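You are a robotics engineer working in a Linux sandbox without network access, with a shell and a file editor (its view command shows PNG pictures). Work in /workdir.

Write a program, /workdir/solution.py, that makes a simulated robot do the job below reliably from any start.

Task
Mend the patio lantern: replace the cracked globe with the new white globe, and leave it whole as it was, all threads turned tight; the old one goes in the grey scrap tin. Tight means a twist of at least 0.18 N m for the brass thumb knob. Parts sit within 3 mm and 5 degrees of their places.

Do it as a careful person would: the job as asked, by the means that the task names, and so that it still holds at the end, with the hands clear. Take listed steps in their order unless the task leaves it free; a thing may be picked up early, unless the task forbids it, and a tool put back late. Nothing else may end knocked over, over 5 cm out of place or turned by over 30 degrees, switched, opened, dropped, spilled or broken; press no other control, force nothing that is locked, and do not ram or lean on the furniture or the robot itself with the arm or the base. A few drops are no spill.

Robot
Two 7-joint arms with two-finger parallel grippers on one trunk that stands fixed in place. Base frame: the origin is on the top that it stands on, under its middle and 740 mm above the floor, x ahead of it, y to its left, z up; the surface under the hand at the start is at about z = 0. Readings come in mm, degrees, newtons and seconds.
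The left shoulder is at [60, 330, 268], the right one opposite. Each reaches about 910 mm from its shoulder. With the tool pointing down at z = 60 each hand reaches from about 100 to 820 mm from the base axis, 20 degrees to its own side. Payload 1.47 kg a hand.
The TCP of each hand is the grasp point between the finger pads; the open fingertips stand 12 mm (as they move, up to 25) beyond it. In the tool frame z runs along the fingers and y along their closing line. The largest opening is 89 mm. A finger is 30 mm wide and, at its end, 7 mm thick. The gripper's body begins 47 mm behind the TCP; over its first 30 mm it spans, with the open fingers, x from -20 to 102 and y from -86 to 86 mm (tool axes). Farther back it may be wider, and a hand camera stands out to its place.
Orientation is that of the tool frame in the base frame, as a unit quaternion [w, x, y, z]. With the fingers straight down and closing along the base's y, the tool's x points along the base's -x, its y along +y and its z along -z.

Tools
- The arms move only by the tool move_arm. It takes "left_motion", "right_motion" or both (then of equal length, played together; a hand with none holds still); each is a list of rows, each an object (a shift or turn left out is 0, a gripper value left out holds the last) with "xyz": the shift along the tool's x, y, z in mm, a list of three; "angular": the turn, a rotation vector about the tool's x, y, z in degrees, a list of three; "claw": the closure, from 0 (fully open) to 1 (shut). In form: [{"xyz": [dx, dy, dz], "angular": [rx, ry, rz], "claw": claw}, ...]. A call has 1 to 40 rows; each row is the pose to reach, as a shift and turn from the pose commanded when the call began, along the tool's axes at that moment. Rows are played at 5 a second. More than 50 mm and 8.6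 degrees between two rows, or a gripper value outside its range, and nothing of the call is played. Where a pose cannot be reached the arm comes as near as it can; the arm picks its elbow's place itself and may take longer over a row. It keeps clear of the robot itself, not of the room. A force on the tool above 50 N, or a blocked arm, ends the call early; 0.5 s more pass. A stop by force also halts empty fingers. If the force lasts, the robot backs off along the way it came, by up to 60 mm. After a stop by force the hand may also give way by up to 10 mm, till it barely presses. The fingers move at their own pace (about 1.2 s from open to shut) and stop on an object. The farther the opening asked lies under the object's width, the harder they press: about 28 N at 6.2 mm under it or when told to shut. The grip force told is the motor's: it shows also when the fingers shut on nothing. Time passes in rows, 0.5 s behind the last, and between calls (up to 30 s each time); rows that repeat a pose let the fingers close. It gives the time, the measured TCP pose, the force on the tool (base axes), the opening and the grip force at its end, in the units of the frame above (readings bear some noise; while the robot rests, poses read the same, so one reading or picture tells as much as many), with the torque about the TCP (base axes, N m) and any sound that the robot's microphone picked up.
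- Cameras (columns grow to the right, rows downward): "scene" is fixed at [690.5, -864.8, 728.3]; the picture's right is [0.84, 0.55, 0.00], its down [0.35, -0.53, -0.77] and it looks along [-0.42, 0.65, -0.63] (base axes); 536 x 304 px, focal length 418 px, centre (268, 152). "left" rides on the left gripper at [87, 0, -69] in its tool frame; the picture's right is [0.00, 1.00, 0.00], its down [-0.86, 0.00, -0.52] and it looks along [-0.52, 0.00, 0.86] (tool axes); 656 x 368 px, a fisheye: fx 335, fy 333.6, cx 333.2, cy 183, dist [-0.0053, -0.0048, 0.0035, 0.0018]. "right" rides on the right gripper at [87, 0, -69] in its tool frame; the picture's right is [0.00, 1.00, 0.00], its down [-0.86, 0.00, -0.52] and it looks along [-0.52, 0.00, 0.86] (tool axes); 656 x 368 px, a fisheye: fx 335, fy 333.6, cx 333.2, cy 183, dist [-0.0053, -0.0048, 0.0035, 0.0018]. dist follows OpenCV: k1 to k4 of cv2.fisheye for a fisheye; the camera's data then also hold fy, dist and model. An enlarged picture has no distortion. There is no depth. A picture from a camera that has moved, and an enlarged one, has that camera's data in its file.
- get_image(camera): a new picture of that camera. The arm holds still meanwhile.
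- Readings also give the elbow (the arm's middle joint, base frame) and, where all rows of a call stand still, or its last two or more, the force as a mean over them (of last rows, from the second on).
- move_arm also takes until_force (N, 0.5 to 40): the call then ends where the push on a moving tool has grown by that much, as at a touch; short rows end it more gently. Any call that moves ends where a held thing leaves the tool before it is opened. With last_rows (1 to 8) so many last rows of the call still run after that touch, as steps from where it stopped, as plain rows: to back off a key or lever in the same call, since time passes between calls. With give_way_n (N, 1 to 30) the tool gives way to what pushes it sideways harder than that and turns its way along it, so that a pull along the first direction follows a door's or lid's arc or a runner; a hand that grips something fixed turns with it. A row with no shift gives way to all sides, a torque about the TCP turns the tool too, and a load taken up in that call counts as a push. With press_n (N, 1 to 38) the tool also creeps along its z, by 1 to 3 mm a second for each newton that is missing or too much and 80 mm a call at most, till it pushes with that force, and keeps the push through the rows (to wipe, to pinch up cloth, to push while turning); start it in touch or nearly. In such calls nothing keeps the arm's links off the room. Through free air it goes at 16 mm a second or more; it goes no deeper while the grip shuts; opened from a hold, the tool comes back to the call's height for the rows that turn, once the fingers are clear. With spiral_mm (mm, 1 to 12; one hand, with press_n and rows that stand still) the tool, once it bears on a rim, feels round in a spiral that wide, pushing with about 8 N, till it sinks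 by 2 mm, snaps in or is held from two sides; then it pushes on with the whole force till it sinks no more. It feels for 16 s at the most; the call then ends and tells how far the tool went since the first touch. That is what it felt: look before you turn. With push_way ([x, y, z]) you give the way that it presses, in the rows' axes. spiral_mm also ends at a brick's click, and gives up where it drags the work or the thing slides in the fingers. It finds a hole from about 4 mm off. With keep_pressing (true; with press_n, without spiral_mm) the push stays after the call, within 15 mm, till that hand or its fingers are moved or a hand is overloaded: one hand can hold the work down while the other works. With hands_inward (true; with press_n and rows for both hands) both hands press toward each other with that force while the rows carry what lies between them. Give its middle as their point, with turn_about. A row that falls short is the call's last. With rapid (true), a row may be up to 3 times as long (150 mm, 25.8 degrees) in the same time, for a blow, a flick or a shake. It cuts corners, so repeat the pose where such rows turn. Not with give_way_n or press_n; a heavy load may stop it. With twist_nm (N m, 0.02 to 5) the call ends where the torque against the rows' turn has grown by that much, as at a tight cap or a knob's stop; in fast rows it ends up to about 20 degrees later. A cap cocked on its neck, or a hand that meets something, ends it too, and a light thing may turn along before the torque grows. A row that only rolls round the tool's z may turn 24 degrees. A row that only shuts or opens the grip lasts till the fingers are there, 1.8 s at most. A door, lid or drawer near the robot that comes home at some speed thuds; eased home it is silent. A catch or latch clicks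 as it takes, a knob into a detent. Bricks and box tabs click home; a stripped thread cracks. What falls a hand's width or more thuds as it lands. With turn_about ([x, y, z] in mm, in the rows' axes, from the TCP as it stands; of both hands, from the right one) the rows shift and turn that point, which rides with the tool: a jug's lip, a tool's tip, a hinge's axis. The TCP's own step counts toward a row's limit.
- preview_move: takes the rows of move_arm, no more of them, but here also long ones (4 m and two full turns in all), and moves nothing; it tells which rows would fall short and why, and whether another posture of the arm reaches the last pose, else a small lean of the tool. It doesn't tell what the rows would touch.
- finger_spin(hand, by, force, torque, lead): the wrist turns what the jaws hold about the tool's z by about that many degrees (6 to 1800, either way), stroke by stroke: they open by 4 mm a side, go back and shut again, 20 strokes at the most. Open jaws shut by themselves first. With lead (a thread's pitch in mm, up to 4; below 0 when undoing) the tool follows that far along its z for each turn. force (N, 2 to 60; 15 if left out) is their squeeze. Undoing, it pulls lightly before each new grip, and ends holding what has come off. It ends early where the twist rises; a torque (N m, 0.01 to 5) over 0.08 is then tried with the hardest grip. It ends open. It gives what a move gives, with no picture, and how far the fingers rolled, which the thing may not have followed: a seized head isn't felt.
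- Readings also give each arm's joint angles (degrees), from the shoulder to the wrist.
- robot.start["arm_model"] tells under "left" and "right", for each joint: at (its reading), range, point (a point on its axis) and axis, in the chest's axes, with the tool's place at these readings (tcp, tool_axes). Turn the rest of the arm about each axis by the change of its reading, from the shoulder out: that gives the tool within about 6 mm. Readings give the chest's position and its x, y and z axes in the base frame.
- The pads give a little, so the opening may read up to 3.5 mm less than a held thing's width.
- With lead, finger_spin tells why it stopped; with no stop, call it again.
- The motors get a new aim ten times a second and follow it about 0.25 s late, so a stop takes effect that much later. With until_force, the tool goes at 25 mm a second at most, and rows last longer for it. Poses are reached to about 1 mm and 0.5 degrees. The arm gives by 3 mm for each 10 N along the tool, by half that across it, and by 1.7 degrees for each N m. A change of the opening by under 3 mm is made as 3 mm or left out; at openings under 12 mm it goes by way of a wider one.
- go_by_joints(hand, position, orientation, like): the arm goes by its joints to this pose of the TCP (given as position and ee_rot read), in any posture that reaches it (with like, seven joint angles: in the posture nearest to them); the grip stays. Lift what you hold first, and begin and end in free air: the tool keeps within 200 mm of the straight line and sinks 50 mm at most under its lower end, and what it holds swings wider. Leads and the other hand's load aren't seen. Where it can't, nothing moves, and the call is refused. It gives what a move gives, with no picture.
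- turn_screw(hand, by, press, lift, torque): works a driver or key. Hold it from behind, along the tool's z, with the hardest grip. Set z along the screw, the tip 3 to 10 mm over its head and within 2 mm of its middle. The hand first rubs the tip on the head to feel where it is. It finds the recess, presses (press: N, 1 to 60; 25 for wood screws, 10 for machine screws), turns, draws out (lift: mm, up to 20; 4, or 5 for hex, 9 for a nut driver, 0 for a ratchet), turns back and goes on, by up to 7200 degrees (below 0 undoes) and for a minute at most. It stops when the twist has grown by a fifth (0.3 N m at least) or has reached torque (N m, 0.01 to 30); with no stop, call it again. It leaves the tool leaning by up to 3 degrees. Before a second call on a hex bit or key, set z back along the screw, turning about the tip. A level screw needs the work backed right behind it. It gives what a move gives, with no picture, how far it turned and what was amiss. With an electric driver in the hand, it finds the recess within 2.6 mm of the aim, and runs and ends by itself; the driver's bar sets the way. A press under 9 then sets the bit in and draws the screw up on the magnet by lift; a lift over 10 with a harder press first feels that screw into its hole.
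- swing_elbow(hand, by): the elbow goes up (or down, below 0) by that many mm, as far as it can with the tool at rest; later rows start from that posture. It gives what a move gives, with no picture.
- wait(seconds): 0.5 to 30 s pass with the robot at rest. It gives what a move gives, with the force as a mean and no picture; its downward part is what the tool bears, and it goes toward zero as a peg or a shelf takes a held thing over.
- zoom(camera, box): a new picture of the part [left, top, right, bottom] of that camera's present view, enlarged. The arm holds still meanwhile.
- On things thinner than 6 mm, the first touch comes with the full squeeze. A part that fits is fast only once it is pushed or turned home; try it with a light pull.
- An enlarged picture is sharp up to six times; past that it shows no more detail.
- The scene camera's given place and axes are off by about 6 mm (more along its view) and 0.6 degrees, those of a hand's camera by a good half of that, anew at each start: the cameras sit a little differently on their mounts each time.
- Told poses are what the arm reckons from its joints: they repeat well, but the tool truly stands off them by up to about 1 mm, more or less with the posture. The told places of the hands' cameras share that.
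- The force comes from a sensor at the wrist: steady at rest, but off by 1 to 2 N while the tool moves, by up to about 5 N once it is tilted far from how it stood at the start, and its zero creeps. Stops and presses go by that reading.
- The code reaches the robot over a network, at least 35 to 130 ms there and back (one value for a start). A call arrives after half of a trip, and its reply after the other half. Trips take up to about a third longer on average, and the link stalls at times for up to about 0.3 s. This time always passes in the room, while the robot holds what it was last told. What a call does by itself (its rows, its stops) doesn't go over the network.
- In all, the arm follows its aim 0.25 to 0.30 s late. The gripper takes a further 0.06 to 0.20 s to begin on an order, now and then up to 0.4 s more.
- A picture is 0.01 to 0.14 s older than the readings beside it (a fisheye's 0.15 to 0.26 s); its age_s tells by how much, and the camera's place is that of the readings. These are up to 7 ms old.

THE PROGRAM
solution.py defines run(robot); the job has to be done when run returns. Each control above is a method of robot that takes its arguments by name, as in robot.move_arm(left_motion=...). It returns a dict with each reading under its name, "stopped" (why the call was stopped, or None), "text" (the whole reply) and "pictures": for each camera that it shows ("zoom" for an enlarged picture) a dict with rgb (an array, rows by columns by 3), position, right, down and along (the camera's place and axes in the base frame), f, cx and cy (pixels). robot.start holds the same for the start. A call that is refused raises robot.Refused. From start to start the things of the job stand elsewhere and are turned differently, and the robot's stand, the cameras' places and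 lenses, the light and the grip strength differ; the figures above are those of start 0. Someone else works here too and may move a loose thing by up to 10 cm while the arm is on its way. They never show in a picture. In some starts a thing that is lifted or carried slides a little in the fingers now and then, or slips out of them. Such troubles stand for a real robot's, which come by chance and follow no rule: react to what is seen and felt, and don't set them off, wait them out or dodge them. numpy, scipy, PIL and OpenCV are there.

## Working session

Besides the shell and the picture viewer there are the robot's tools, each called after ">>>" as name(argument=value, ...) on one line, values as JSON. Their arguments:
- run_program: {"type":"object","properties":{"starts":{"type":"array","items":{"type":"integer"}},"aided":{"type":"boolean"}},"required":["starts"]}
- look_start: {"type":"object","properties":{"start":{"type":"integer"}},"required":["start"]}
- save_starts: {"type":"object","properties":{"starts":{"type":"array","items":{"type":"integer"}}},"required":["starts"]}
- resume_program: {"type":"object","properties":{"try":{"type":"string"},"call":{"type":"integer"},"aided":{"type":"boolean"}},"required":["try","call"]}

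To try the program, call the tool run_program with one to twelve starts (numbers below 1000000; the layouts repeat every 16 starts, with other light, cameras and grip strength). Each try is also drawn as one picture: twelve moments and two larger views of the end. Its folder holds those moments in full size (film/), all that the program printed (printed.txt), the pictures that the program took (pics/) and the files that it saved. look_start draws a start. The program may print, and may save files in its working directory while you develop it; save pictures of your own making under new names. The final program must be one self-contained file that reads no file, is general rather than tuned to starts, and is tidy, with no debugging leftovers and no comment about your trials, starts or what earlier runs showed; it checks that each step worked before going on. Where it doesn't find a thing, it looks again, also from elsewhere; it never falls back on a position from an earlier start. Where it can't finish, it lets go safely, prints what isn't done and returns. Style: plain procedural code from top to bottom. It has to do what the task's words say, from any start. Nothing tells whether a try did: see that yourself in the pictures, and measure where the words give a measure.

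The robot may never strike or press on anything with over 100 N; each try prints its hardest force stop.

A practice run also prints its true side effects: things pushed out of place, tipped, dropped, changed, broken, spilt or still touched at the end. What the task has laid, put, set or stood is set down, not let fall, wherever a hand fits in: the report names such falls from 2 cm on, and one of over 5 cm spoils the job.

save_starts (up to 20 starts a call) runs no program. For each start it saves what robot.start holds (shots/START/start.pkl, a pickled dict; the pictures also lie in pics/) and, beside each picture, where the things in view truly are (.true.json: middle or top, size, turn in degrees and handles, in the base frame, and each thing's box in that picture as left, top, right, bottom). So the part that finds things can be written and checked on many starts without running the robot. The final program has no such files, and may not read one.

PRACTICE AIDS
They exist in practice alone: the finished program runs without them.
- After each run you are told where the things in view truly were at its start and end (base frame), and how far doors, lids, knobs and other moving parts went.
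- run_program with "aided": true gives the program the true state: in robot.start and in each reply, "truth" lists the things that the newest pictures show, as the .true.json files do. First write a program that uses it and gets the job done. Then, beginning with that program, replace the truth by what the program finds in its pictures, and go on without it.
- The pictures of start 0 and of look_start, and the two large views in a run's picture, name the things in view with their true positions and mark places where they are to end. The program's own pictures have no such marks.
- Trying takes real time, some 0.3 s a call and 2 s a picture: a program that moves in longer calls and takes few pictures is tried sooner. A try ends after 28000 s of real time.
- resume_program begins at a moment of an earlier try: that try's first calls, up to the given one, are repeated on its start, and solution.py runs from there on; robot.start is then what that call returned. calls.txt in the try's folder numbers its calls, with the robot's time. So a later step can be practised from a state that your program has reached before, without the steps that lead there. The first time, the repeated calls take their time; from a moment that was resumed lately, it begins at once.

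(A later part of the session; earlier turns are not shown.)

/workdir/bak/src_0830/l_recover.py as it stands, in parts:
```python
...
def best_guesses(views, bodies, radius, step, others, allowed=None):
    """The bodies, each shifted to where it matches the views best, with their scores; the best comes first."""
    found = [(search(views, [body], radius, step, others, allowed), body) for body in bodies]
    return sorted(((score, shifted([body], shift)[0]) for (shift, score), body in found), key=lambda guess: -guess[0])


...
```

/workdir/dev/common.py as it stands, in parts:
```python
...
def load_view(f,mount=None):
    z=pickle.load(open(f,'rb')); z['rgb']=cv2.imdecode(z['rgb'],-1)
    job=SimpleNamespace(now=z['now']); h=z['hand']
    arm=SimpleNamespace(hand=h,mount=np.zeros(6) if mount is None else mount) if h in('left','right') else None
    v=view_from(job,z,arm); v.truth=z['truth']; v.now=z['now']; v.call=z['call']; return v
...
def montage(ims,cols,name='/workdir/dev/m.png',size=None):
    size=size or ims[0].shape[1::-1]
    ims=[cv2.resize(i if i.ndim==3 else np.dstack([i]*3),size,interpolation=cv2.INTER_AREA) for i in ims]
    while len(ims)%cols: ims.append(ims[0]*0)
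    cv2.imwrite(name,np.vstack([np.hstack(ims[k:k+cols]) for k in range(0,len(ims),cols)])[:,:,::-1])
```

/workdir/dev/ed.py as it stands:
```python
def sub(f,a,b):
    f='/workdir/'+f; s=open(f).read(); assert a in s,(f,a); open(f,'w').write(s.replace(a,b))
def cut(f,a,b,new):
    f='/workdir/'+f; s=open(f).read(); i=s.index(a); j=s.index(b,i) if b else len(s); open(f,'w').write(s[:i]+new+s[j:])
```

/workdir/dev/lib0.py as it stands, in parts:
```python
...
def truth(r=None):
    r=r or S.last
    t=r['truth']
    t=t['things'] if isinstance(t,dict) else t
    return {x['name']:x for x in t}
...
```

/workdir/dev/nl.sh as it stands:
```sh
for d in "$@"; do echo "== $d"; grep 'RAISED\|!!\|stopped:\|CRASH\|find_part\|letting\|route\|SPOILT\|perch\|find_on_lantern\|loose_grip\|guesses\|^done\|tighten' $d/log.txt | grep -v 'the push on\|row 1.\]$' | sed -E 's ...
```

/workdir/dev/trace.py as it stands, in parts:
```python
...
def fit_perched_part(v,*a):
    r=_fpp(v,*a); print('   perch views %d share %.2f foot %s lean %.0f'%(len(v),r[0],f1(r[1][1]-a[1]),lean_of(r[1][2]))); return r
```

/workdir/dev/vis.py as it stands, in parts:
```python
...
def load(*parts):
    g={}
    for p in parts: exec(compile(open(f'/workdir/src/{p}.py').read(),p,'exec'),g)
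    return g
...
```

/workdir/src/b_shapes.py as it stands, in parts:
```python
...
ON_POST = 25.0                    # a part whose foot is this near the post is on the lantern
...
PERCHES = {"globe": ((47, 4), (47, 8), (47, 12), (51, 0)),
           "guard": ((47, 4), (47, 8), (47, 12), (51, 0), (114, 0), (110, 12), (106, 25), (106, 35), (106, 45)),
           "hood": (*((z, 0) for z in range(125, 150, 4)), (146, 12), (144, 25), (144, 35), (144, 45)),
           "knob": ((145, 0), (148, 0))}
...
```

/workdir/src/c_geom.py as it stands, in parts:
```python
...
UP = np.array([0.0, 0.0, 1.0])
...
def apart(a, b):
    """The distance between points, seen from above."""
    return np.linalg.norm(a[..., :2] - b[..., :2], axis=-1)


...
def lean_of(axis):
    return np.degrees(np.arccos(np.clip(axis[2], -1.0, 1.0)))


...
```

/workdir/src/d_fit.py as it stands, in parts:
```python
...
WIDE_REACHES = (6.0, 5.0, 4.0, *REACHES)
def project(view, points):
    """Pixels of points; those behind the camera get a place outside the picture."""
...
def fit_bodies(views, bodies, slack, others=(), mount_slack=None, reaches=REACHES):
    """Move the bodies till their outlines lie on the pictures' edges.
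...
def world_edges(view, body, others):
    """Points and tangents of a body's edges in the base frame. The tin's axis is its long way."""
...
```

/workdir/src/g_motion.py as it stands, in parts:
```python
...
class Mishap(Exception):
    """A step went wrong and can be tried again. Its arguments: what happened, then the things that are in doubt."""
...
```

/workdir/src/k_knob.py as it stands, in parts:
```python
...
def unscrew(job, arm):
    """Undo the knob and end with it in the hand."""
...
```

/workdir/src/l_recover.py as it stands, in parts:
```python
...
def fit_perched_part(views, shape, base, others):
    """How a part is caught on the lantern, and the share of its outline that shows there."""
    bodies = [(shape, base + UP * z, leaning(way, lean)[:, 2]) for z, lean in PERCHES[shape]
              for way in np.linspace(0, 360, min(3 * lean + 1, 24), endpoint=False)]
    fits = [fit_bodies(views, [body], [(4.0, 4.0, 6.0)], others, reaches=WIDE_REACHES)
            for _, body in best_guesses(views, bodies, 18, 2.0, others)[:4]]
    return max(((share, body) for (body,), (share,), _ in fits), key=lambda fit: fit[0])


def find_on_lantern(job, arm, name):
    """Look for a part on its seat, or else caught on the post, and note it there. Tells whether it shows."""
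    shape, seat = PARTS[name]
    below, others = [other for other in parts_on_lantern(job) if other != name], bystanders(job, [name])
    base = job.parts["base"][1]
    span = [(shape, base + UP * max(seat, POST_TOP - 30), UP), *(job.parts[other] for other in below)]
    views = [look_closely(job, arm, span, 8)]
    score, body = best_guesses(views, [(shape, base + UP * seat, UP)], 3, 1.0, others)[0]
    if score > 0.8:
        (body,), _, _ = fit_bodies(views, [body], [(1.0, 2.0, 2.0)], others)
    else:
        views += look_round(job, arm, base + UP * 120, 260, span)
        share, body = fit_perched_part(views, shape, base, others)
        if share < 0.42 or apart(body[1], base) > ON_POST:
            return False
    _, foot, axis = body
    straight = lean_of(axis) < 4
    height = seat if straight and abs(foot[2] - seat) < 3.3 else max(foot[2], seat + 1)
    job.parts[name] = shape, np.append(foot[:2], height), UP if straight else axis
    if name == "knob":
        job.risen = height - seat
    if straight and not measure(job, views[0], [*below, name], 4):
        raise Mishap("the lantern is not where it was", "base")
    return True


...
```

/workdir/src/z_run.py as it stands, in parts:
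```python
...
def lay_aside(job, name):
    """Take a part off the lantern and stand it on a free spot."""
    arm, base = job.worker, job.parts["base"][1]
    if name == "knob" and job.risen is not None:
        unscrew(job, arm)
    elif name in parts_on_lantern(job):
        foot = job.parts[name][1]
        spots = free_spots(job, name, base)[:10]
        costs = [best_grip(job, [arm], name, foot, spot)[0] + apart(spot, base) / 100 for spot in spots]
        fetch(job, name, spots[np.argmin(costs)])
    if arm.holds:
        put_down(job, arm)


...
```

```bash
cd /workdir; cat src/m_right.py src/i_survey.py; cat src/d_fit.py
```

```text
# ---------------------------------------------------------------- setting things right


def is_handy(job, name):
    """Whether a part needs no help: it is scrapped, or upright on the lantern or where the usual grip gets at it."""
    _, foot, axis = job.parts[name]
    if name == "old globe" and in_tin(job, middle_of(job.parts[name])):
        return True
    arms = job.arms if name.endswith("globe") else [job.worker]
    return lean_of(axis) < 3 and (name in parts_on_lantern(job) or best_grip(job, arms, name, foot)[0] < 9)


def loose_grip(job, arm, name):
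    """The best hold of a part as it lies, near its upper end: cost, arm, TCP, rotation and width."""
    shape, foot, axis = job.parts[name]
    inverted = lean_of(axis) > 125
    width, height, depth = BRIM_GRIP if inverted and shape == "hood" else GRIPS[shape][:3]
    pinch, opening = foot + axis * (bulk(shape)[1] - height if inverted else height), min(width + 20, 89)
    slants = [145.0 * inverted] if shape == "hood" else [145.0, -125.0] if inverted else np.arange(-95.0, 96.0, 5.0)
    yaws, slants = (angles.ravel() for angles in np.meshgrid(np.arange(0.0, 360.0, 15.0), slants))
    rots = leaning(heading(axis), lean_of(axis)) @ tool_down(yaws, slants)
    tcps = pinch - depth * rots[..., 2]
    lowest = floor_at(job, foot) + 2 + np.maximum(tip_drop(rots, width), tip_drop(rots, opening))
    raised = np.maximum(lowest - tcps[:, 2], 0)
    tcps += UP * raised[:, None]

    tilts, stands = resting_tilt(shape, slants)
    wrists = wrap(yaw_of(rots) - azimuth_of(arm, pinch))
    skip = [name, "tin"] if in_tin(job, foot) else group_of(job, name)
    cost = pose_cost(job, arm, tcps + UP * np.array([0, 50])[:, None, None], rots, opening, skip).sum(0)
    cost += (raised / 5) ** 4 + (rots[:, 2, 1] / 0.25) ** 2 + (wrists / 150) ** 2 + (tilt_of(rots) / 50) ** 2
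    cost += (tilts / 50) ** 2 + 7.5 * ~stands + 4 * (arm is not job.worker)
    cost[(abs(tilt_of(rots) - 10) > 55) | (abs(wrists) > 136) | stands & (abs(tilts - np.mean(SWING)) > 46)] = np.inf
    k = cost.argmin()
    return cost[k], arm, tcps[k], rots[k], width


def take_loose(job, name):
    """Pick up a part that has fallen, is caught on the lantern or is hemmed in."""
    cost, arm, tcp, rot, width = min((loose_grip(job, arm, name) for arm in job.arms), key=lambda grip: grip[0])
    if cost > 3 * BLOCKED:
        raise Failure("there is no way to take the %s as it lies" % name)
    take_turn(job, arm)
    opening, away = min(width + 20, 89), unit(UP - rot[:, 1] * rot[2, 1])
    rise = UP * (POST_TOP + 30 - job.parts[name][1][2]) if name in parts_on_lantern(job) else away * 35
    # The hood's brim fits the fingers only from the side.
    entry = tcp + level(yaw_of(rot)) * (38 if width == BRIM_GRIP[0] else 0)
    travel(job, arm, entry + away * (height_over(job, name, rot, opening) - tcp[2]) / away[2], rot, opening)
    for goal, mm in ((entry + away * 4, 4), (tcp + away * 2, 2)):
        if not move(job, arm, goal, mm=mm, until_force=4):
            raise Mishap("the fingers met something beside the " + name, name)
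    settle(job, arm, tcp, rot, tries=2)
    grasp(job, arm, name, width)
    move(job, arm, arm.aim + rise, mm=5, until_force=8)
    check_held(job, arm)


def recover(job, name):
    """Find a thing again. A part that has fallen or sits badly in the hand is stood up, a quarter turn at a time."""
    for _ in range(6):
        if job.active.holds != name:
            if not job.active.holds:
                take_turn(job, job.worker)
            find_again(job, name)
            if name in ("tin", "base") or is_handy(job, name):
                return
            take_loose(job, name)
        if put_down(job, job.active):
            return
    raise Failure("could not stand the %s up again" % name)


def back_off(job, arm):
    """Rise clear of whatever the hand is at. It opens first, unless it has a loose part."""
    if arm.holds == "knob" and job.risen is not None:
        arm.holds = None
    if not arm.holds:
        set_fingers(job, arm, 89)
    lowest = held_body(job, arm)[1][2] if arm.holds else arm.aim[2] - 15
    clear = 170 if apart(arm.aim, job.parts["base"][1]) < 110 else 45 if arm.holds else 100
    move(job, arm, arm.aim + UP * max(clear - lowest, 0), mm=8, stay=1)
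    joints = reading(job, arm, "joint angles")
    if is_flipped(joints) or drift_of(arm, joints[None])[0][0] > 140:
        move(job, arm, np.append(arm.aim[:2], max(arm.aim[2], 330)))
        for lookout in LOOKOUTS:
            with suppress(Mishap):
                return go_by_joints(job, arm, *lookout_pose(arm, *lookout))


def attempt(job, step, *arguments):
    """Run a step; after a mishap clear up what is in doubt and run it again."""
    doubts = []
    for arm in job.arms:
        arm.balks = []
    for _ in range(10):
        try:
            while doubts:
                recover(job, doubts[0])
                # A part that has fallen off the lantern may have upset the one that is now on top.
                if doubts.pop(0) not in ("tin", *parts_on_lantern(job)):
                    doubts += parts_on_lantern(job)[1:][-1:]
            return step(job, *arguments)
        except Mishap as mishap:
            last, *names = mishap.args
            print("trying again:", last)
            doubts = list(dict.fromkeys(names + doubts))
            back_off(job, job.active)
    raise Failure(last)

# ---------------------------------------------------------------- the survey

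# Poses (x, y toward the arm's side, z, yaw toward that side, tilt) from which a hand surveys; it rests in the last.
LOOKOUTS = [(350, 200, 500, -10, 0), (600, 200, 500, -10, 31), (330, 340, 680, 0, 35)]
MORE_LOOKOUTS = [(480, 260, 620, 35, 15), (330, 160, 560, -60, 0), LOOKOUTS[-1]]


def lookout_pose(arm, x, y, z, yaw, tilt):
    return np.array([x, y * arm.side, z], float), tool_down(yaw * arm.side, tilt)


def place_things(job, views):
    """Find the things in wide views and note them in job. Gives the names of those that are missing."""
    maps = carve(views)
    allowed = np.any([reach_to(arm, GRID) < 950 for arm in job.arms], axis=0)
    allowed &= (GRID[..., 0] > -50) & (abs(GRID[..., 1]) < 700) & (apart(GRID, np.zeros(2)) >= 60)
    for arm in job.arms:
        allowed &= reach_to(arm, GRID) >= 80
    found = {}
    for name, radius in (("leaflet", 90), ("lantern", 65), ("tin", 70), ("new globe", 0)):
        found[name] = match(maps, name, allowed)
        if found[name]:
            allowed &= apart(GRID, found[name][0]) >= radius
    missing = [name for name in ("lantern", "tin", "new globe") if not found[name]]
    if missing:
        return missing

    job.parts = {name: (shape, found["lantern"][0] + UP * z, UP) for name, (shape, z) in PARTS.items()}
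    job.parts["new globe"] = "globe", found["new globe"][0], UP
    job.tin = "tin", found["tin"][0], level(found["tin"][1])
    job.leaflet = found["leaflet"] and found["leaflet"][:2]

    # The table spans at least what stands on it, and the room at least the robot and the wood in view.
    standing = [arm.points[1] + [0, s * 50, 0] for arm in job.arms for s in (-1, 1)]
    standing += [found[name][0] + 50 * level(angle) for name in found if found[name] for angle in range(0, 360, 45)]
    bare = (maps["free"][0] > 0.5).astype(np.uint8)
    inside = beyond(ConvexHull(np.array(standing)[:, :2]), GRID) < -45
    job.table = inside & (cv2.blur(bare.astype(float), (15, 15)) > 0.95)
    wood = GRID[cv2.erode(bare, np.ones((3, 3))) > 0]
    job.room = ConvexHull(np.vstack([wood, [(x, y) for x in (-200, 300) for y in (-480, 480)]]))
    return []


def survey(job):
    unfold(job)
    views = []
    for lookouts in (LOOKOUTS, MORE_LOOKOUTS):
        for arm in job.arms:
            if lookouts is LOOKOUTS:
                with suppress(Mishap):
                    go_by_joints(job, arm, *lookout_pose(arm, *lookouts[0]))
            for lookout in lookouts:
                move(job, arm, *lookout_pose(arm, *lookout), stay=1)
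                views.append(look(job, arm))
        missing = place_things(job, views)
        if not missing:
            return
    raise Failure("could not find the " + " and the ".join(missing))


def choose_worker(job):
    """The arm that is better placed for the work at the lantern."""
    def cost(arm):
        low, high, least = free_swing(job, arm)
        return least + (270 - (high - low)) / 60 + abs(reach_to(arm, job.parts["base"][1]) - 400) / 200
    return min(job.arms, key=cost)

# ---------------------------------------------------------------- fitting outlines to pictures
# A body is (shape, foot, axis): the name of its section, the middle of its foot and its axis.

REACHES = (2.5, 1.6, 1.0, 0.6, 0.45, 0.45)    # mm within which an edge is sought, round by round
WIDE_REACHES = (6.0, 5.0, 4.0, *REACHES)


def project(view, points):
    """Pixels of points; those behind the camera get a place outside the picture."""
    v = (points - view.at) @ view.axes
    if view.dist is None:
        scale = 1.0 / np.maximum(v[..., 2], 1e-3)
    else:
        r = np.hypot(v[..., 0], v[..., 1]) + 1e-9
        t = np.arctan2(r, v[..., 2])
        scale = t * np.polyval([*view.dist[::-1], 1.0], t * t) / r
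    pixels = v[..., :2] * scale[..., None] * view.focal + view.centre
    return np.where(v[..., 2:] > 1.0, pixels, -1e4)


def in_picture(view, pixels, margin=2):
    rows, cols = view.tone.shape[:2]
    return ((pixels >= margin) & (pixels < [cols - margin, rows - margin])).all(-1)


def sample(image, pixels):
    """Image values at an array of pixels of any shape."""
    flat = pixels.reshape(-1, 2).astype(np.float32)
    padded = np.resize(flat, (len(flat) // 1024 + 1, 1024, 2))
    values = cv2.remap(image, padded, None, cv2.INTER_LINEAR, borderMode=cv2.BORDER_REPLICATE)
    return values.reshape(-1, *image.shape[2:])[:len(flat)].reshape(pixels.shape[:-1] + image.shape[2:])


@lru_cache
def solid_of(shape):
    """The section as a raster with cells of a quarter millimetre."""
    raster = np.zeros((620, 210), np.uint8)
    for loop in SECTIONS[shape]:
        cv2.fillPoly(raster, [np.round(np.array(loop) * 4 + [0, 4]).astype(np.int32)], 1)
    return raster.astype(bool)


def hidden(view, points, bodies):
    """Which points are covered by one of the bodies or by the fingers of the camera's hand."""
    way = view.at - points
    rays = points[:, None] + unit(way)[:, None] * np.arange(1.0, 150.0, 1.0)[:, None]
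    covered = np.zeros(len(points), bool)
    for shape, foot, axis in bodies:
        z = (rays - foot) @ axis
        r = np.sqrt(np.maximum(((rays - foot) ** 2).sum(-1) - z * z, 0.0))
        cells = np.clip(np.round(z * 4 + 4).astype(int), 0, 619), np.minimum(np.round(r * 4).astype(int), 209)
        covered |= solid_of(shape)[cells].any(1)
    if view.hand:
        rays = (view.at - unit(way)[:, None] * np.arange(40.0, 145.0, 2.0)[:, None] - view.tcp) @ view.rot
        back, out = tip_reach(view.opening) + 2 - rays[..., 2], abs(rays[..., 1]) - view.opening / 2
        inside = (back > 0) & (abs(rays[..., 0]) < 18) & (out > -1.5) & (out < 10 + 0.6 * back)
        covered |= (inside & (np.arange(40.0, 145.0, 2.0) < np.linalg.norm(way, axis=1)[:, None])).any(1)
    return covered


def outline(view, body, others=(), spacing=2.5):
    """Points and tangents, in the body's own frame, of the edges that the view should show."""
    shape, foot, axis = body
    frame = frame_of(axis)
    eye = (view.at - foot) @ frame
    points, tangents, normals = [], [], []
    for loop in map(np.array, SECTIONS[shape]):
        sides = np.roll(loop, -1, 0) - loop
        outward = unit(sides[:, ::-1] * [1.0, -1.0])
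        for k, (r, z) in enumerate(loop):
            nr, nz = unit(outward[k] + outward[k - 1])
            if r > 0 and (r, z) not in SMOOTH.get(shape, ()):
                out = level(np.linspace(0, 360, int(2 * np.pi * r / spacing) + 12, endpoint=False))
                points.append(out * r + [0, 0, z])
                tangents.append(np.cross([0, 0, 1.0], out))
                normals.append(out * nr + [0, 0, nz])
            nr, nz = outward[k]
            count = int(np.hypot(*sides[k]) / spacing)
            cosine = (nr * r + nz * z - nz * eye[2]) / (nr * np.hypot(*eye[:2]) + 1e-9)
            if nr > 0.5 and count and abs(cosine) < 1:
                rz = loop[k] + np.outer((np.arange(count) + 0.5) / count, sides[k])
                for sign in (-1, 1):
                    out = level(heading(eye) + sign * np.degrees(np.arccos(cosine)))
                    points.append(np.outer(rz[:, 0], out) + np.outer(rz[:, 1], [0, 0, 1]))
                    tangents.append(np.tile(unit(out * sides[k, 0] + [0, 0, sides[k, 1]]), (count, 1)))
                    normals.append(np.tile(out * nr + [0, 0, nz], (count, 1)))
    points, tangents, normals = map(np.vstack, (points, tangents, normals))
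    keep = ~hidden(view, foot + (points + 0.5 * normals) @ frame.T, [body, *others])
    return points[keep], tangents[keep]


def edge_normals(view, points, tangents):
    """Pixels of edge points and the edges' normals in the picture."""
    pixels = project(view, points)
    along = unit(project(view, points + 0.2 * tangents) - pixels)
    return pixels, along[..., ::-1] * [1.0, -1.0]


def nearest_edges(view, pixels, normals, reach):
    """Offset along each normal to the clearest edge within reach pixels, and its contrast."""
    steps = np.arange(-np.ceil(reach) - 1, np.ceil(reach) + 1.1, 0.5)
    across = pixels[:, None] + normals[:, None] * steps[:, None]
    along = normals[:, None, ::-1] * [1.5, -1.5]
    tones = sum(sample(view.tone, across + k * along) for k in (-1, 0, 1)) / 3
    contrast = np.linalg.norm(tones[:, 2:] - tones[:, :-2], axis=-1)
    before, peak, after = contrast[:, :-2], contrast[:, 1:-1], contrast[:, 2:]
    steps = steps[2:-2]
    merit = np.where((peak >= before) & (peak >= after), np.sqrt(peak) * np.exp(-(steps / reach) ** 2), 0.0)
    best = np.arange(len(pixels)), merit.argmax(1)
    shift = 0.25 * (after[best] - before[best]) / (2 * peak[best] - before[best] - after[best] + 1e-9)
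    found = (merit[best] > 0) & in_picture(view, pixels, 4)
    return steps[best[1]] + np.clip(shift, -0.25, 0.25), np.where(found, peak[best], 0.0)


def pixel_scale(view, point):
    """Pixels per millimetre at a point."""
    return view.focal[0] / np.linalg.norm(point - view.at)


def remount(view, change):
    """Shift (first three) and turn (last three, radians) a hand camera in its tool frame."""
    view.at = view.at + view.rot @ change[:3]
    view.axes = Rotation.from_rotvec(view.rot @ change[3:]).as_matrix() @ view.axes


def fit_bodies(views, bodies, slack, others=(), mount_slack=None, reaches=REACHES):
    """Move the bodies till their outlines lie on the pictures' edges.

    slack is how far each may plausibly be off: (sideways mm, upward mm, lean degrees).
    With mount_slack (mm, degrees) the camera's place on the hand is fitted too.
    Returns the bodies, the share of each outline that has an edge, and the camera's change.
    """
    bodies = list(bodies)
    spread = [[s[0], s[0], s[1], np.radians(s[2]), np.radians(s[2])] for s in slack]
    mm, degrees = mount_slack or (1e-6, 1e-6)
    prior = 1.0 / np.concatenate([*spread, [mm] * 3, [np.radians(degrees)] * 3]) ** 2
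    total = np.zeros(len(prior))
    for round_, reach in enumerate(reaches):
        if round_ in (0, 2, 5) and round_ < len(reaches) - 1:
            edges = [[outline(v, b, [*others, *(o for o in bodies if o is not b)], 1.5) for b in bodies] for v in views]
        normal, pull = np.diag(prior), -prior * total
        hits, seen = np.zeros(len(bodies)), np.zeros(len(bodies))
        for view, view_edges in zip(views, edges):
            for k, ((_, foot, axis), (local, tangents)) in enumerate(zip(bodies, view_edges)):
                frame = frame_of(axis)
                points = foot + local @ frame.T
                pixels, normals = edge_normals(view, points, tangents @ frame.T)
                inside = in_picture(view, pixels, 4)
                if inside.sum() < 5:
                    continue
                points, pixels, normals = points[inside], pixels[inside], normals[inside]
                scale = pixel_scale(view, points.mean(0))
                window = max(reach * scale, 1.5)
                offset, contrast = nearest_edges(view, pixels, normals, window)
                nudged = project(view, points + 0.1 * np.eye(3)[:, None])
                slope = 10 * ((nudged - pixels) * normals).sum(-1).T
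                jacobian = np.zeros((len(points), len(prior)))
                jacobian[:, 5 * k:5 * k + 3] = slope
                jacobian[:, 5 * k + 3:5 * k + 5] = np.cross(points - foot, slope) @ frame[:, :2]
                if mount_slack:
                    jacobian[:, -6:] = -np.hstack([slope @ view.rot, np.cross(points - view.at, slope) @ view.rot])
                weight = np.minimum(contrast / CLEAR_EDGE, 1.0) ** 2 / (1 + (2 * offset / window) ** 2) ** 2
                weight = weight / (0.5 * window) ** 2
                normal += jacobian.T @ (jacobian * weight[:, None])
                pull += jacobian.T @ (offset * weight)
                hits[k] += ((contrast > 0.4 * CLEAR_EDGE) & (abs(offset) < max(0.4 * scale, 1.0))).sum()
                seen[k] += len(points)
        step = np.linalg.solve(normal, pull)
        total += step
        for k, (shape, foot, axis) in enumerate(bodies):
            lean = frame_of(axis)[:, :2] @ step[5 * k + 3:5 * k + 5]
            bodies[k] = shape, foot + step[5 * k:5 * k + 3], unit(axis + np.cross(lean, axis))
        if mount_slack:
            for view in views:
                remount(view, step[-6:])
    return bodies, hits / np.maximum(seen, 30), total[-6:]


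def world_edges(view, body, others):
    """Points and tangents of a body's edges in the base frame. The tin's axis is its long way."""
    shape, foot, axis = body
    if shape != "tin":
        points, tangents = outline(view, body, others, 4.0)
        return foot + points @ frame_of(axis).T, tangents @ frame_of(axis).T
    ways = [(axis * TIN[0], np.cross(UP, axis) * TIN[1]), (np.cross(UP, axis) * TIN[1], axis * TIN[0])]
    edges = [(foot + UP * TIN[2] + s * out + f * along, unit(along))
             for along, out in ways for s in (-1, 1) for f in np.linspace(-0.8, 0.8, 25)]
    points, tangents = map(np.array, zip(*edges))
    keep = ~hidden(view, points, others)
    return points[keep], tangents[keep]


def edge_map(view, blur):
    """Strength and direction of the picture's edges, spread over blur pixels."""
    gx, gy = (cv2.Sobel(view.tone, -1, *order, scale=0.125) for order in ((1, 0), (0, 1)))
    spread = cv2.GaussianBlur(np.dstack([(gx * gx - gy * gy).sum(-1), (2 * gx * gy).sum(-1)]), (0, 0), blur)
    return spread * np.float32(np.sqrt(1 + 2 * blur ** 2))


def search(views, bodies, radius, step, others=(), allowed=None):
    """The level shift that lays the bodies' outlines best on edges, and its score from 0 to 1."""
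    span = np.arange(-radius, radius + 0.1, step)
    shifts = np.stack(np.meshgrid(span, span, [0.0]), -1).reshape(-1, 3)
    shifts = shifts[np.linalg.norm(shifts, axis=1) <= radius]
    total, seen, whole = np.zeros(len(shifts)), np.zeros(len(shifts)), 0
    for view in views:
        edges = [world_edges(view, body, [*others, *(o for o in bodies if o is not body)]) for body in bodies]
        points, tangents = map(np.vstack, zip(*edges))
        if len(points) == 0:
            continue
        nx, ny = edge_normals(view, points, tangents)[1].T
        pixels = project(view, points + shifts[:, None])
        found = sample(edge_map(view, max(0.4 * step * pixel_scale(view, points.mean(0)), 0.6)), pixels)
        across = np.sqrt(np.maximum(found[..., 0] * (nx * nx - ny * ny) + found[..., 1] * 2 * nx * ny, 0.0))
        inside = in_picture(view, pixels, 6)
        total += (np.tanh(across / CLEAR_EDGE) * inside).sum(1)
        seen += inside.sum(1)
        whole += len(points)
    score = total / np.maximum(seen, 0.6 * whole + 1) * (allowed(shifts) if allowed else 1.0)
    return shifts[score.argmax()], float(score.max())


def shifted(bodies, shift):
    return [(shape, foot + shift, axis) for shape, foot, axis in bodies]


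def best_guesses(views, bodies, radius, step, others, allowed=None):
    """The bodies, each shifted to where it matches the views best, with their scores; the best comes first."""
    found = [(search(views, [body], radius, step, others, allowed), body) for body in bodies]
    return sorted(((score, shifted([body], shift)[0]) for (shift, score), body in found), key=lambda guess: -guess[0])
```

```bash
cd /workdir; ls runs | tail -12; W=160 sh dev/nl.sh runs/032_* | head -120; cat dev/common.py; cat dev/x_slip.py; grep -n "def parts_on_lantern" -A8 src/*.py
```

```text
031_start0
031_start14
031_start3
031_start4
031_start7
031_start9
032_start0
032_start14
032_start3
032_start4
032_start7
032_start9
== runs/032_start0
SPOILT hood off off 3 tilt 0.2
#141 pick RAISED Mishap('the hood slipped out', 'hood')
   perch views 4 share 0.86 foot [3 -0 145] lean 45
#151 find_on_lantern hood True z145 hood err[-0 0 0] tilt 44.7/45
#151 loose_grip hood left cost 34366 [434 -472 170] tilt -35 roll 0.50
#151 loose_grip hood right cost 0 [434 -472 170] tilt -45 roll 0.00
#167 find_on_lantern guard True z44 guard err[-0 -0 -0] tilt 0.0/0
SPOILT guard off off 5 tilt 0.2
#178 pick RAISED Mishap('the guard slipped out', 'guard')
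   perch views 4 share 0.61 foot [-3 2 103] lean 22
#188 find_on_lantern guard True z103 guard err[-1 0 0] tilt 21.6/20
#188 loose_grip guard left cost 15 [424 -461 174] tilt 54 roll 0.26
#188 loose_grip guard right cost 0 [428 -475 180] tilt -12 roll 0.00
#204 find_on_lantern old globe True z44 old globe err[-0 0 0] tilt 0.0/0
SPOILT old globe off off 1 tilt 4.8
   !! 213 401 ['heard: thud']
#215 pick RAISED Mishap('the old globe slipped out', 'old globe')
#219 find_on_lantern old globe True z44 old globe err[0 -0 0] tilt 0.0/0
SPOILT new globe on off 1 tilt 4.1
   !! 244 452 ['heard: thud']
#246 stack RAISED Mishap('the new globe slipped out', 'new globe')
#250 find_on_lantern new globe True z44 new globe err[-1 -0 0] tilt 0.0/0
#252 hover_over RAISED Mishap('the guard is not where it was', 'guard', 'guard')
   guesses 0.85[515 -364] 0.50[470 -415]
#266 find_part True sh0.89 [-0 0 1] guard err[-0 -0 -0] tilt 0.1/0
#268 find_on_lantern new globe True z44 new globe err[-1 0 0] tilt 0.0/0
SPOILT guard on off 5 tilt 1.0
#280 stack RAISED Mishap('the guard slipped out', 'guard')
   perch views 4 share 0.66 foot [-2 -0 106] lean 21
#290 find_on_lantern guard True z106 guard err[-2 -0 0] tilt 21.5/21
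#290 loose_grip guard left cost 9 [425 -450 178] tilt 44 roll 0.32
#290 loose_grip guard right cost 0 [432 -460 183] tilt -11 roll 0.00
#306 find_on_lantern new globe True z44 new globe err[-0 0 0] tilt 0.0/0
#344 stack RAISED Mishap('the guard does not go onto its seat', 'guard')
#355 find_on_lantern new globe True z44 new globe err[-0 -1 0] tilt 0.0/0
#372 find_on_lantern guard True z44 guard err[-1 0 -0] tilt 0.0/0
SPOILT hood on off 2 tilt 3.7
#384 stack RAISED Mishap('the hood slipped out', 'hood')
#388 find_on_lantern hood True z121 hood err[-0 -0 0] tilt 0.0/0
SPOILT knob on off 3 tilt 0.4
#399 stack RAISED Mishap('the knob slipped out', 'knob')
   perch views 4 share 0.89 foot [-5 4 145] lean 25
#409 find_on_lantern knob True z145 knob err[-1 -0 -0] tilt 24.6/25
#409 loose_grip knob left cost 12 [398 -444 167] tilt -42 roll 0.40
#409 loose_grip knob right cost 0 [395 -454 172] tilt 15 roll -0.00
#425 find_on_lantern hood True z121 hood err[-1 -0 0] tilt 0.0/0
#430 grasp RAISED Mishap('the fingers missed the knob', 'knob')
   perch views 4 share 0.47 foot [8 -4 145] lean 3
#440 find_on_lantern knob True z145 knob err[95 -143 144] tilt 0.0/0
#445 grasp RAISED Mishap('the fingers missed the knob', 'knob')
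   perch views 4 share 0.46 foot [9 -4 146] lean 2
#455 find_on_lantern knob True z146 knob err[95 -143 145] tilt 0.0/0
#460 grasp RAISED Mishap('the fingers missed the knob', 'knob')
   perch views 4 share 0.48 foot [8 -4 145] lean 3
#470 find_on_lantern knob True z145 knob err[94 -143 145] tilt 0.0/0
#475 grasp RAISED Mishap('the fingers missed the knob', 'knob')
   perch views 4 share 0.48 foot [8 -3 146] lean 3
#485 find_on_lantern knob True z146 knob err[96 -144 145] tilt 0.0/0
#492 grasp RAISED Mishap('the fingers missed the knob', 'knob')
   perch views 4 share 0.47 foot [8 -4 144] lean 2
#502 find_on_lantern knob True z141 knob err[93 -143 141] tilt 0.0/0
#507 grasp RAISED Mishap('the fingers missed the knob', 'knob')
   perch views 4 share 0.48 foot [8 -2 145] lean 3
#517 find_on_lantern knob True z145 knob err[96 -143 145] tilt 0.0/0
#524 grasp RAISED Mishap('the fingers missed the knob', 'knob')
   perch views 4 share 0.48 foot [8 -3 146] lean 2
#534 find_on_lantern knob True z146 knob err[96 -144 145] tilt 0.0/0
#539 grasp RAISED Mishap('the fingers missed the knob', 'knob')
   perch views 4 share 0.47 foot [8 -4 144] lean 2
#549 find_on_lantern knob True z141 knob err[94 -143 141] tilt 0.0/0
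#554 grasp RAISED Mishap('the fingers missed the knob', 'knob')
stopped: the fingers missed the knob. Not done: tighten the knob
== runs/032_start14
#144 lift RAISED Mishap('the hood slipped out', 'hood')
#148 find_on_lantern hood True z121 hood err[0 1 0] tilt 0.0/0
SPOILT hood off off 5 tilt 1.5
#159 pick RAISED Mishap('the hood slipped out', 'hood')
   perch views 4 share 0.22 foot [8 -1 122] lean 6
#169 find_on_lantern hood False z171 hood err[118 -119 171] tilt 1.6/0
   guesses 0.99[552 270] 0.60[621 237]
#187 find_part False sh0.12 [0 0 1] hood err[118 -119 -0] tilt 0.0/0
   guesses 0.33[623 246] 0.27[584 249]
#205 find_part False sh0.19 [0 0 1] hood err[118 -119 -0] tilt 0.0/0
   guesses 0.34[583 436] 0.33[598 253]
#223 find_part False sh0.14 [0 0 1] hood err[118 -119 -0] tilt 0.0/0
   guesses 0.90[410 337]
#237 find_part True sh1.01 [0 -0 1] hood err[-0 0 -0] tilt 0.0/0
#239 find_on_lantern guard True z44 guard err[1 1 -0] tilt 0.0/0
SPOILT guard off off 3 tilt 4.0
#249 pick RAISED Mishap('the guard slipped out', 'guard')
   perch views 4 share 0.71 foot [-1 -1 104] lean 22
#259 find_on_lantern guard True z104 guard err[0 0 0] tilt 22.1/21
#259 loose_grip guard left cost 0 [561 224 181] tilt -12 roll 0.00
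#259 loose_grip guard right cost 30 [548 227 176] tilt 46 roll 0.19
#275 find_on_lantern old globe True z44 old globe err[0 1 0] tilt 0.0/0
SPOILT old globe off off 2 tilt 1.4
   !! 284 625 ['heard: thud']
#286 pick RAISED Mishap('the old globe slipped out', 'old globe')
#290 find_on_lantern old globe True z44 old globe err[-0 1 0] tilt 0.0/0
SPOILT new globe on off 3 tilt 6.0
   !! 314 683 ['heard: thud']
#316 stack RAISED Mishap('the new globe slipped out', 'new globe')
#320 find_on_lantern new globe True z44 new globe err[-0 0 0] tilt 0.0/0
SPOILT guard on off 5 tilt 3.4
#332 stack RAISED Mishap('the guard slipped out', 'guard')
   perch views 4 share 0.30 foot [-6 4 46] lean 8
#342 find_on_lantern guard False z170 guard err[-28 -15 81] tilt 3.6/55
   guesses 0.60[500 152] 0.55[521 308] 0.53[464 242]
#366 find_part False sh0.19 [0 0 1] guard err[-28 -15 -89] tilt 0.0/55
   guesses 0.41[604 239] 0.36[601 149] 0.35[604 191]
#390 find_part False sh0.16 [0 0 1] guard err[-28 -15 -89] tilt 0.0/55
   guesses 0.46[555 464] 0.44[621 494] 0.42[567 440]
#414 find_part False sh0.23 [0 0 1] guard err[-28 -15 -89] tilt 0.0/55
   guesses 0.48[508 458] 0.48[436 470] 0.42[469 491]
#438 find_part False sh0.31 [0 0 1] guard err[-28 -15 -89] tilt 0.0/55
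   guesses 0.34[444 242] 0.34[471 269] 0.34[477 164]
#464 find_part False sh0.25 [0 0 1] guard err[-28 -15 -89] tilt 0.0/55
#464 find_again RAISED Failure('dev: search cut short')
stopped: dev: search cut short. Not done: put on the guard; put on the hood; tighten the knob
import sys,pickle,glob,os,time; sys.path.insert(0,'/workdir/dev')
for _p in sorted(glob.glob('/workdir/src/*.py')): exec(compile(open(_p).read(),_p,'exec'))
np.set_printoptions(precision=1,suppress=True,linewidth=200)
NAMES={'lantern base':'base','new white globe':'globe','cracked globe':'globe','wire guard':'guard','lantern hood':'hood','brass thumb knob':'knob'}
def load_view(f,mount=None):
    z=pickle.load(open(f,'rb')); z['rgb']=cv2.imdecode(z['rgb'],-1)
    job=SimpleNamespace(now=z['now']); h=z['hand']
    arm=SimpleNamespace(hand=h,mount=np.zeros(6) if mount is None else mount) if h in('left','right') else None
    v=view_from(job,z,arm); v.truth=z['truth']; v.now=z['now']; v.call=z['call']; return v
def views_of(d): return [load_view(f) for f in sorted(glob.glob(d+'/v*.pkl'))]
def job_of(d):
    s=pickle.load(open(d+'/start.pkl','rb'))
    return SimpleNamespace(robot=SimpleNamespace(start=s),now=dict(s),arms=[make_arm(h,s) for h in('left','right')])
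def sdir(k): return glob.glob(f'/workdir/runs/01[34]_start{k}')[0]
def montage(ims,cols,name='/workdir/dev/m.png',size=None):
    size=size or ims[0].shape[1::-1]
    ims=[cv2.resize(i if i.ndim==3 else np.dstack([i]*3),size,interpolation=cv2.INTER_AREA) for i in ims]
    while len(ims)%cols: ims.append(ims[0]*0)
    cv2.imwrite(name,np.vstack([np.hstack(ims[k:k+cols]) for k in range(0,len(ims),cols)])[:,:,::-1])

# ---- dev: let parts fall over the lantern
DROPS = {}
def let_fall(job, arm, key, count):
    DROPS[key] = DROPS.get(key, 0) + 1
    if DROPS[key] > count: return
    rng = np.random.default_rng(job.robot.k + int(abs(job.robot.start['left_position'][0]) * 10))
    off, tilt = rng.uniform(1, 6), rng.uniform(0, 7)
    _, foot, _ = held_body(job, arm); rot = turn(level(rng.uniform(0, 360)) * tilt) @ arm.aim_rot
    move(job, arm, np.append(job.parts['base'][1][:2], 156) + level(rng.uniform(0, 360)) * off - rot @ arm.grip[1], rot, stay=1)
    print('SPOILT', *key, 'off %.1f tilt %.1f' % (off, tilt))
    set_fingers(job, arm, min(arm.width + 14, 89)); move(job, arm, arm.aim + UP * 15); set_fingers(job, arm, 0); check_held(job, arm)
_lift = lift
def lift(job, arm):
    high = held_body(job, arm)[1][2] > 30
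    _lift(job, arm)
    if high and DROPS.get((arm.holds, 'on'), 0) == 0: let_fall(job, arm, (arm.holds, 'off'), {'guard': 2, 'old globe': 1}.get(arm.holds, 1))
_line_up = line_up
def line_up(job, arm, rot, height, radius):
    if radius == 16: let_fall(job, arm, (arm.holds, 'on'), 1)
    _line_up(job, arm, rot, height, radius)
_find_part = find_part
def find_part(job, *a):
    r = _find_part(job, *a); DROPS['miss'] = 0 if r else DROPS.get('miss', 0) + 1
    if DROPS['miss'] > 4: raise Failure('dev: search cut short')
    return r
src/h_plan.py:184:def parts_on_lantern(job):
src/h_plan.py-185-    return [name for name, (_, foot, _) in job.parts.items()
src/h_plan.py-186-            if apart(foot, job.parts["base"][1]) < ON_POST and all(arm.holds != name for arm in job.arms)]
src/h_plan.py-187-
src/h_plan.py-188-
src/h_plan.py-189-def slant_of(arm):
src/h_plan.py-190-    """The tool's tilt at which the held part is upright."""
src/h_plan.py-191-    return np.degrees(np.arctan2(arm.grip[2][0], -arm.grip[2][2]))
src/h_plan.py-192-
```

```bash
cd /workdir; python3 - <<'E'
exec(open('/workdir/dev/ed.py').read())
sub('src/b_shapes.py','''           "guard": ((47, 4), (47, 8), (47, 12), (51, 0), (114, 0), (110, 12), (106, 25), (106, 35), (106, 45)),
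''','''           "guard": ((47, 4), (47, 8), (47, 12), (51, 0), (114, 0), (110, 12), *((106, a) for a in range(25, 70, 10))),
''')
sub('src/l_recover.py','''        if share < 0.42 or apart(body[1], base) > ON_POST:''','''        if share < (0.65 if name == "knob" else 0.42) or apart(body[1], base) > ON_POST:''')
sub('src/l_recover.py','''        job.risen = height - seat
''','''        job.risen = height - seat if straight else None
''')
sub('src/z_run.py','''        unscrew(job, arm)
        raise Mishap("the knob jammed before it was down", "knob")''','''        if job.risen is not None:
            unscrew(job, arm)
        raise Mishap("the knob jammed before it was down", "knob")''')
sub('dev/k5.py','[:70]','[:200]')
E
for k in 4 14 9; do python3 dev/k5.py runs/032_start$k & done; wait; W=160 sh dev/nl.sh runs/032_start{4,9} | tail -50
```

```text
032_start9 guard share 0.40 foot [ -5.4  -2.6 104.9] lean 63.7/0 err [  2.6 -34.3  39.5] 59s
032_start4 hood share 0.23 foot [  6.9   3.3 121.3] lean 3.5/180 err [-143.6 -113.   120.7] 28s
032_start4 guard share 0.66 foot [  4.4  -1.6 103.6] lean 56.7/57 err [-0.3  0.2 -0.8] 47s
032_start14 hood share 0.24 foot [  7.2   0.5 122. ] lean 6.5/0 err [ 133.3 -120.8  121.5] 27s
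032_start14 guard share 0.48 foot [  8.3   1.4 106.3] lean 55.0/55 err [1.  0.1 0.8] 50s
#360 find_part False sh0.11 [0 0 1] guard err[-32 12 -87] tilt 0.0/57
   guesses 0.46[827 -115] 0.41[611 -58] 0.40[812 -55]
#386 find_part False sh0.17 [0 0 1] guard err[-32 12 -87] tilt 0.0/57
   guesses 0.46[532 -40] 0.45[718 82] 0.43[556 -28]
#412 find_part False sh0.20 [0 0 1] guard err[-32 12 -87] tilt 0.0/57
   guesses 0.43[560 -25] 0.40[503 -67] 0.35[584 -34]
#438 find_part False sh0.21 [0 0 1] guard err[-32 12 -87] tilt 0.0/57
   guesses 0.43[493 -64] 0.41[319 -7] 0.38[469 -196]
#462 find_part False sh0.14 [0 0 1] guard err[-32 12 -87] tilt 0.0/57
#462 find_again RAISED Failure('dev: search cut short')
stopped: dev: search cut short. Not done: put on the guard; put on the hood; tighten the knob
== runs/032_start9
#131 travel RAISED Mishap('the knob slipped out', 'knob')
   guesses 0.75[752 -188] 0.66[611 -290] 0.59[596 -269]
#146 find_part True sh0.94 [0 0 1] knob err[0 -0 -0] tilt 0.0/174
#148 find_on_lantern hood True z121 hood err[0 -0 0] tilt 0.0/0
SPOILT hood off off 3 tilt 3.7
#159 pick RAISED Mishap('the hood slipped out', 'hood')
#163 find_on_lantern hood True z121 hood err[-0 -0 0] tilt 0.0/0
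SPOILT guard off off 4 tilt 2.5
#188 pick RAISED Mishap('the guard slipped out', 'guard')
   perch views 4 share 0.61 foot [-0 -0 104] lean 27
#198 find_on_lantern guard True z104 guard err[-15 6 55] tilt 27.0/0
#198 loose_grip guard left cost 4 [526 -294 176] tilt 32 roll -0.00
#198 loose_grip guard right cost 0 [531 -296 178] tilt 12 roll -0.00
#215 find_on_lantern old globe True z44 old globe err[-0 -1 0] tilt 0.0/0
SPOILT old globe off off 5 tilt 2.4
   !! 223 396 ['heard: thud']
#225 pick RAISED Mishap('the old globe slipped out', 'old globe')
#229 find_on_lantern old globe True z44 old globe err[0 -0 0] tilt 0.0/0
SPOILT new globe on off 1 tilt 0.1
   !! 254 449 ['heard: thud']
#256 stack RAISED Mishap('the new globe slipped out', 'new globe')
#260 find_on_lantern new globe True z44 new globe err[-163 -257 44] tilt 0.0/0
SPOILT guard on off 5 tilt 3.5
#272 stack RAISED Mishap('the guard slipped out', 'guard')
   perch views 4 share 0.24 foot [7 8 47] lean 8
#282 find_on_lantern guard False z170 guard err[-4 -6 125] tilt 3.8/0
   guesses 0.60[577 -227] 0.57[550 -434] 0.56[535 -230]
#306 find_part False sh0.24 [0 0 1] guard err[-4 -6 -44] tilt 0.0/0
   guesses 0.53[732 -431] 0.38[735 -221] 0.38[609 -368]
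#331 find_part False sh0.21 [0 0 1] guard err[-4 -6 -44] tilt 0.0/0
   guesses 0.47[533 -236] 0.41[575 -227] 0.37[611 -233]
#355 find_part False sh0.22 [0 0 1] guard err[-4 -6 -44] tilt 0.0/0
   guesses 0.42[552 -236] 0.42[525 -245] 0.38[579 -239]
#379 find_part False sh0.15 [0 0 1] guard err[-4 -6 -44] tilt 0.0/0
   guesses 0.42[500 -254] 0.39[419 -419] 0.36[506 -368]
#407 find_part False sh0.21 [0 0 1] guard err[-4 -6 -44] tilt 0.0/0
#407 find_again RAISED Failure('dev: search cut short')
stopped: dev: search cut short. Not done: put on the guard; put on the hood; tighten the knob
```

```bash
cd /workdir; cat > dev/k6.py <<'E'
exec(open('dev/common.py').read())
import re
d=sys.argv[1]; call=int(sys.argv[2]); sh='guard'
L=open(d+'/log.txt').read().split('\n'); l=[x for x in L if ' calibrate ' in x and 'RAISED' not in x]
m=[np.array(x.split(),float) for x in re.findall(r'\[([^]]*)\]',l[0])]; mount=np.r_[m[0],np.radians(m[1])]
F=sorted(glob.glob(d+'/v*.pkl'))
for i,f in enumerate(F):
    z=pickle.load(open(f,'rb'))
    if z['call']>=call-10: break
Z=[pickle.load(open(g,'rb'))['call'] for g in F[i-1:i+6]]; print(Z)
i=[k for k,g in enumerate(F) if pickle.load(open(g,'rb'))['call']==call][0]
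V=[load_view(g,mount) for g in F[i:i+4]]
base=np.r_[V[0].truth['lantern base']['centre'][:2],0.]
others=[(s,base+UP*z,UP) for s,z in (('base',0),('globe',44))]
share,b=fit_perched_part(V,sh,base,others); print(share,b[1]-base,lean_of(b[2]))
ims=[]
for g,v in zip(F[i:i+4],V):
    im=cv2.imdecode(pickle.load(open(g,'rb'))['rgb'],-1).copy()
    p,_=world_edges(v,b,others)
    for q in project(v,p): cv2.circle(im,tuple(int(x) for x in q),1,(255,0,0),-1)
    ims.append(im)
montage(ims,2,size=(600,450))
E
python3 dev/k6.py runs/032_start9 282
```

```text
[262, 276, 278, 280, 282, 284, 286]
0.40328861964517526 [ -5.4  -2.6 104.9] 63.655676718477494
```

View /workdir/dev/m.png

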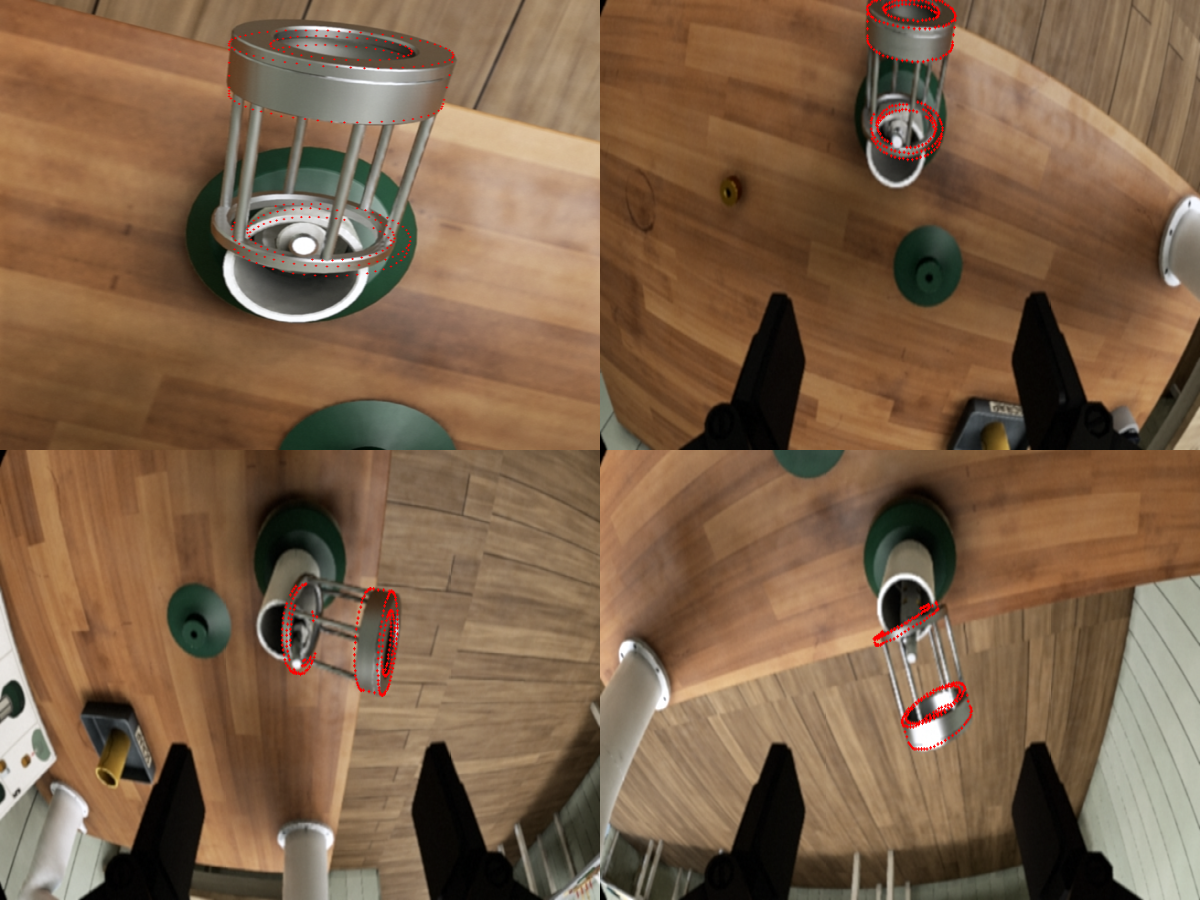

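```bash
cd /workdir; python3 - <<'E'
exec(open('/workdir/dev/ed.py').read())
cut('src/l_recover.py','''    fits = [fit_bodies(views, [body], [(4.0, 4.0, 6.0)], others, reaches=WIDE_REACHES)''','''

def find_on_lantern''','''    fits = best_guesses(views, bodies, 18, 2.0, others)[:4]
    for _ in range(2):
        moved = [fit_bodies(views, [body], [(4.0, 4.0, 6.0)], others, reaches=WIDE_REACHES) for _, body in fits]
        fits = [(share, body) for (body,), (share,), _ in moved]
    return max(fits, key=lambda fit: fit[0])
''')
E
nproc; for k in 4 14 9; do python3 dev/k5.py runs/032_start$k & done; wait;  sed -i 's/want={.*/want={int(x.split()[0][1:]):re.search("find_on_lantern (.*) (False|True)",x).group(1) for i,x in enumerate(L) if re.search("find_on_lantern (.*) (False|True)",x) and "perch" in L[i-1]}/' dev/k5.py;  for k in 0 3 7; do python3 dev/k5.py runs/032_start$k & done; wait
```

```text
2
032_start9 guard share 0.41 foot [ -4.5  -3.  104.3] lean 63.2/0 err [  3.  -34.6  39.3] 66s
032_start14 hood share 0.26 foot [  6.2   1.1 121.5] lean 11.3/0 err [ 133.1 -120.6  120.8] 30s
032_start14 guard share 0.65 foot [  6.7   3.6 105.7] lean 54.8/55 err [0.2 1.2 0.3] 51s
032_start4 hood share 0.24 foot [  5.6   3.8 120.2] lean 7.8/180 err [-144.1 -112.6  119.7] 33s
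032_start4 guard share 0.66 foot [  4.2  -1.8 103.8] lean 56.9/57 err [-0.4  0.1 -0.7] 52s
032_start3 guard share 0.32 foot [ 8.3  1.2 45.1] lean 8.5/0 err [-140.   -79.3   44.2] 75s
032_start3 hood share 0.24 foot [  2.9  -8.2 120.4] lean 4.6/180 err [ 110.6 -219.   119.9] 28s
032_start3 knob share 0.53 foot [  0.5 -11.  143. ] lean 7.6/0 err [-148.9   36.1  142.4] 2s
032_start0 hood share 0.55 foot [  2.5  -1.  145.1] lean 45.0/0 err [  47.6 -240.1  141.5] 37s
032_start0 guard share 0.56 foot [ -1.8   0.7 103. ] lean 19.6/0 err [ -22.8 -145.4  100.4] 63s
032_start0 guard share 0.37 foot [ -1.3   3.3 104. ] lean 20.7/0 err [ -45.2 -159.8  101.1] 41s
032_start0 knob share 0.45 foot [ -2.1  -9.3 148.7] lean 8.2/0 err [  84.8 -150.3  148.1] 1s
032_start7 guard share 0.31 foot [ -8.5  -0.3 106.2] lean 46.6/0 err [ 14.7 106.5  93.9] 72s
032_start7 guard share 0.22 foot [-4.2 -1.1 47.4] lean 13.6/0 err [ 75.3 162.4  45.8] 58s
032_start7 hood share 0.46 foot [  0.8   0.6 143.9] lean 39.9/0 err [113.2  97.9 141. ] 22s
```

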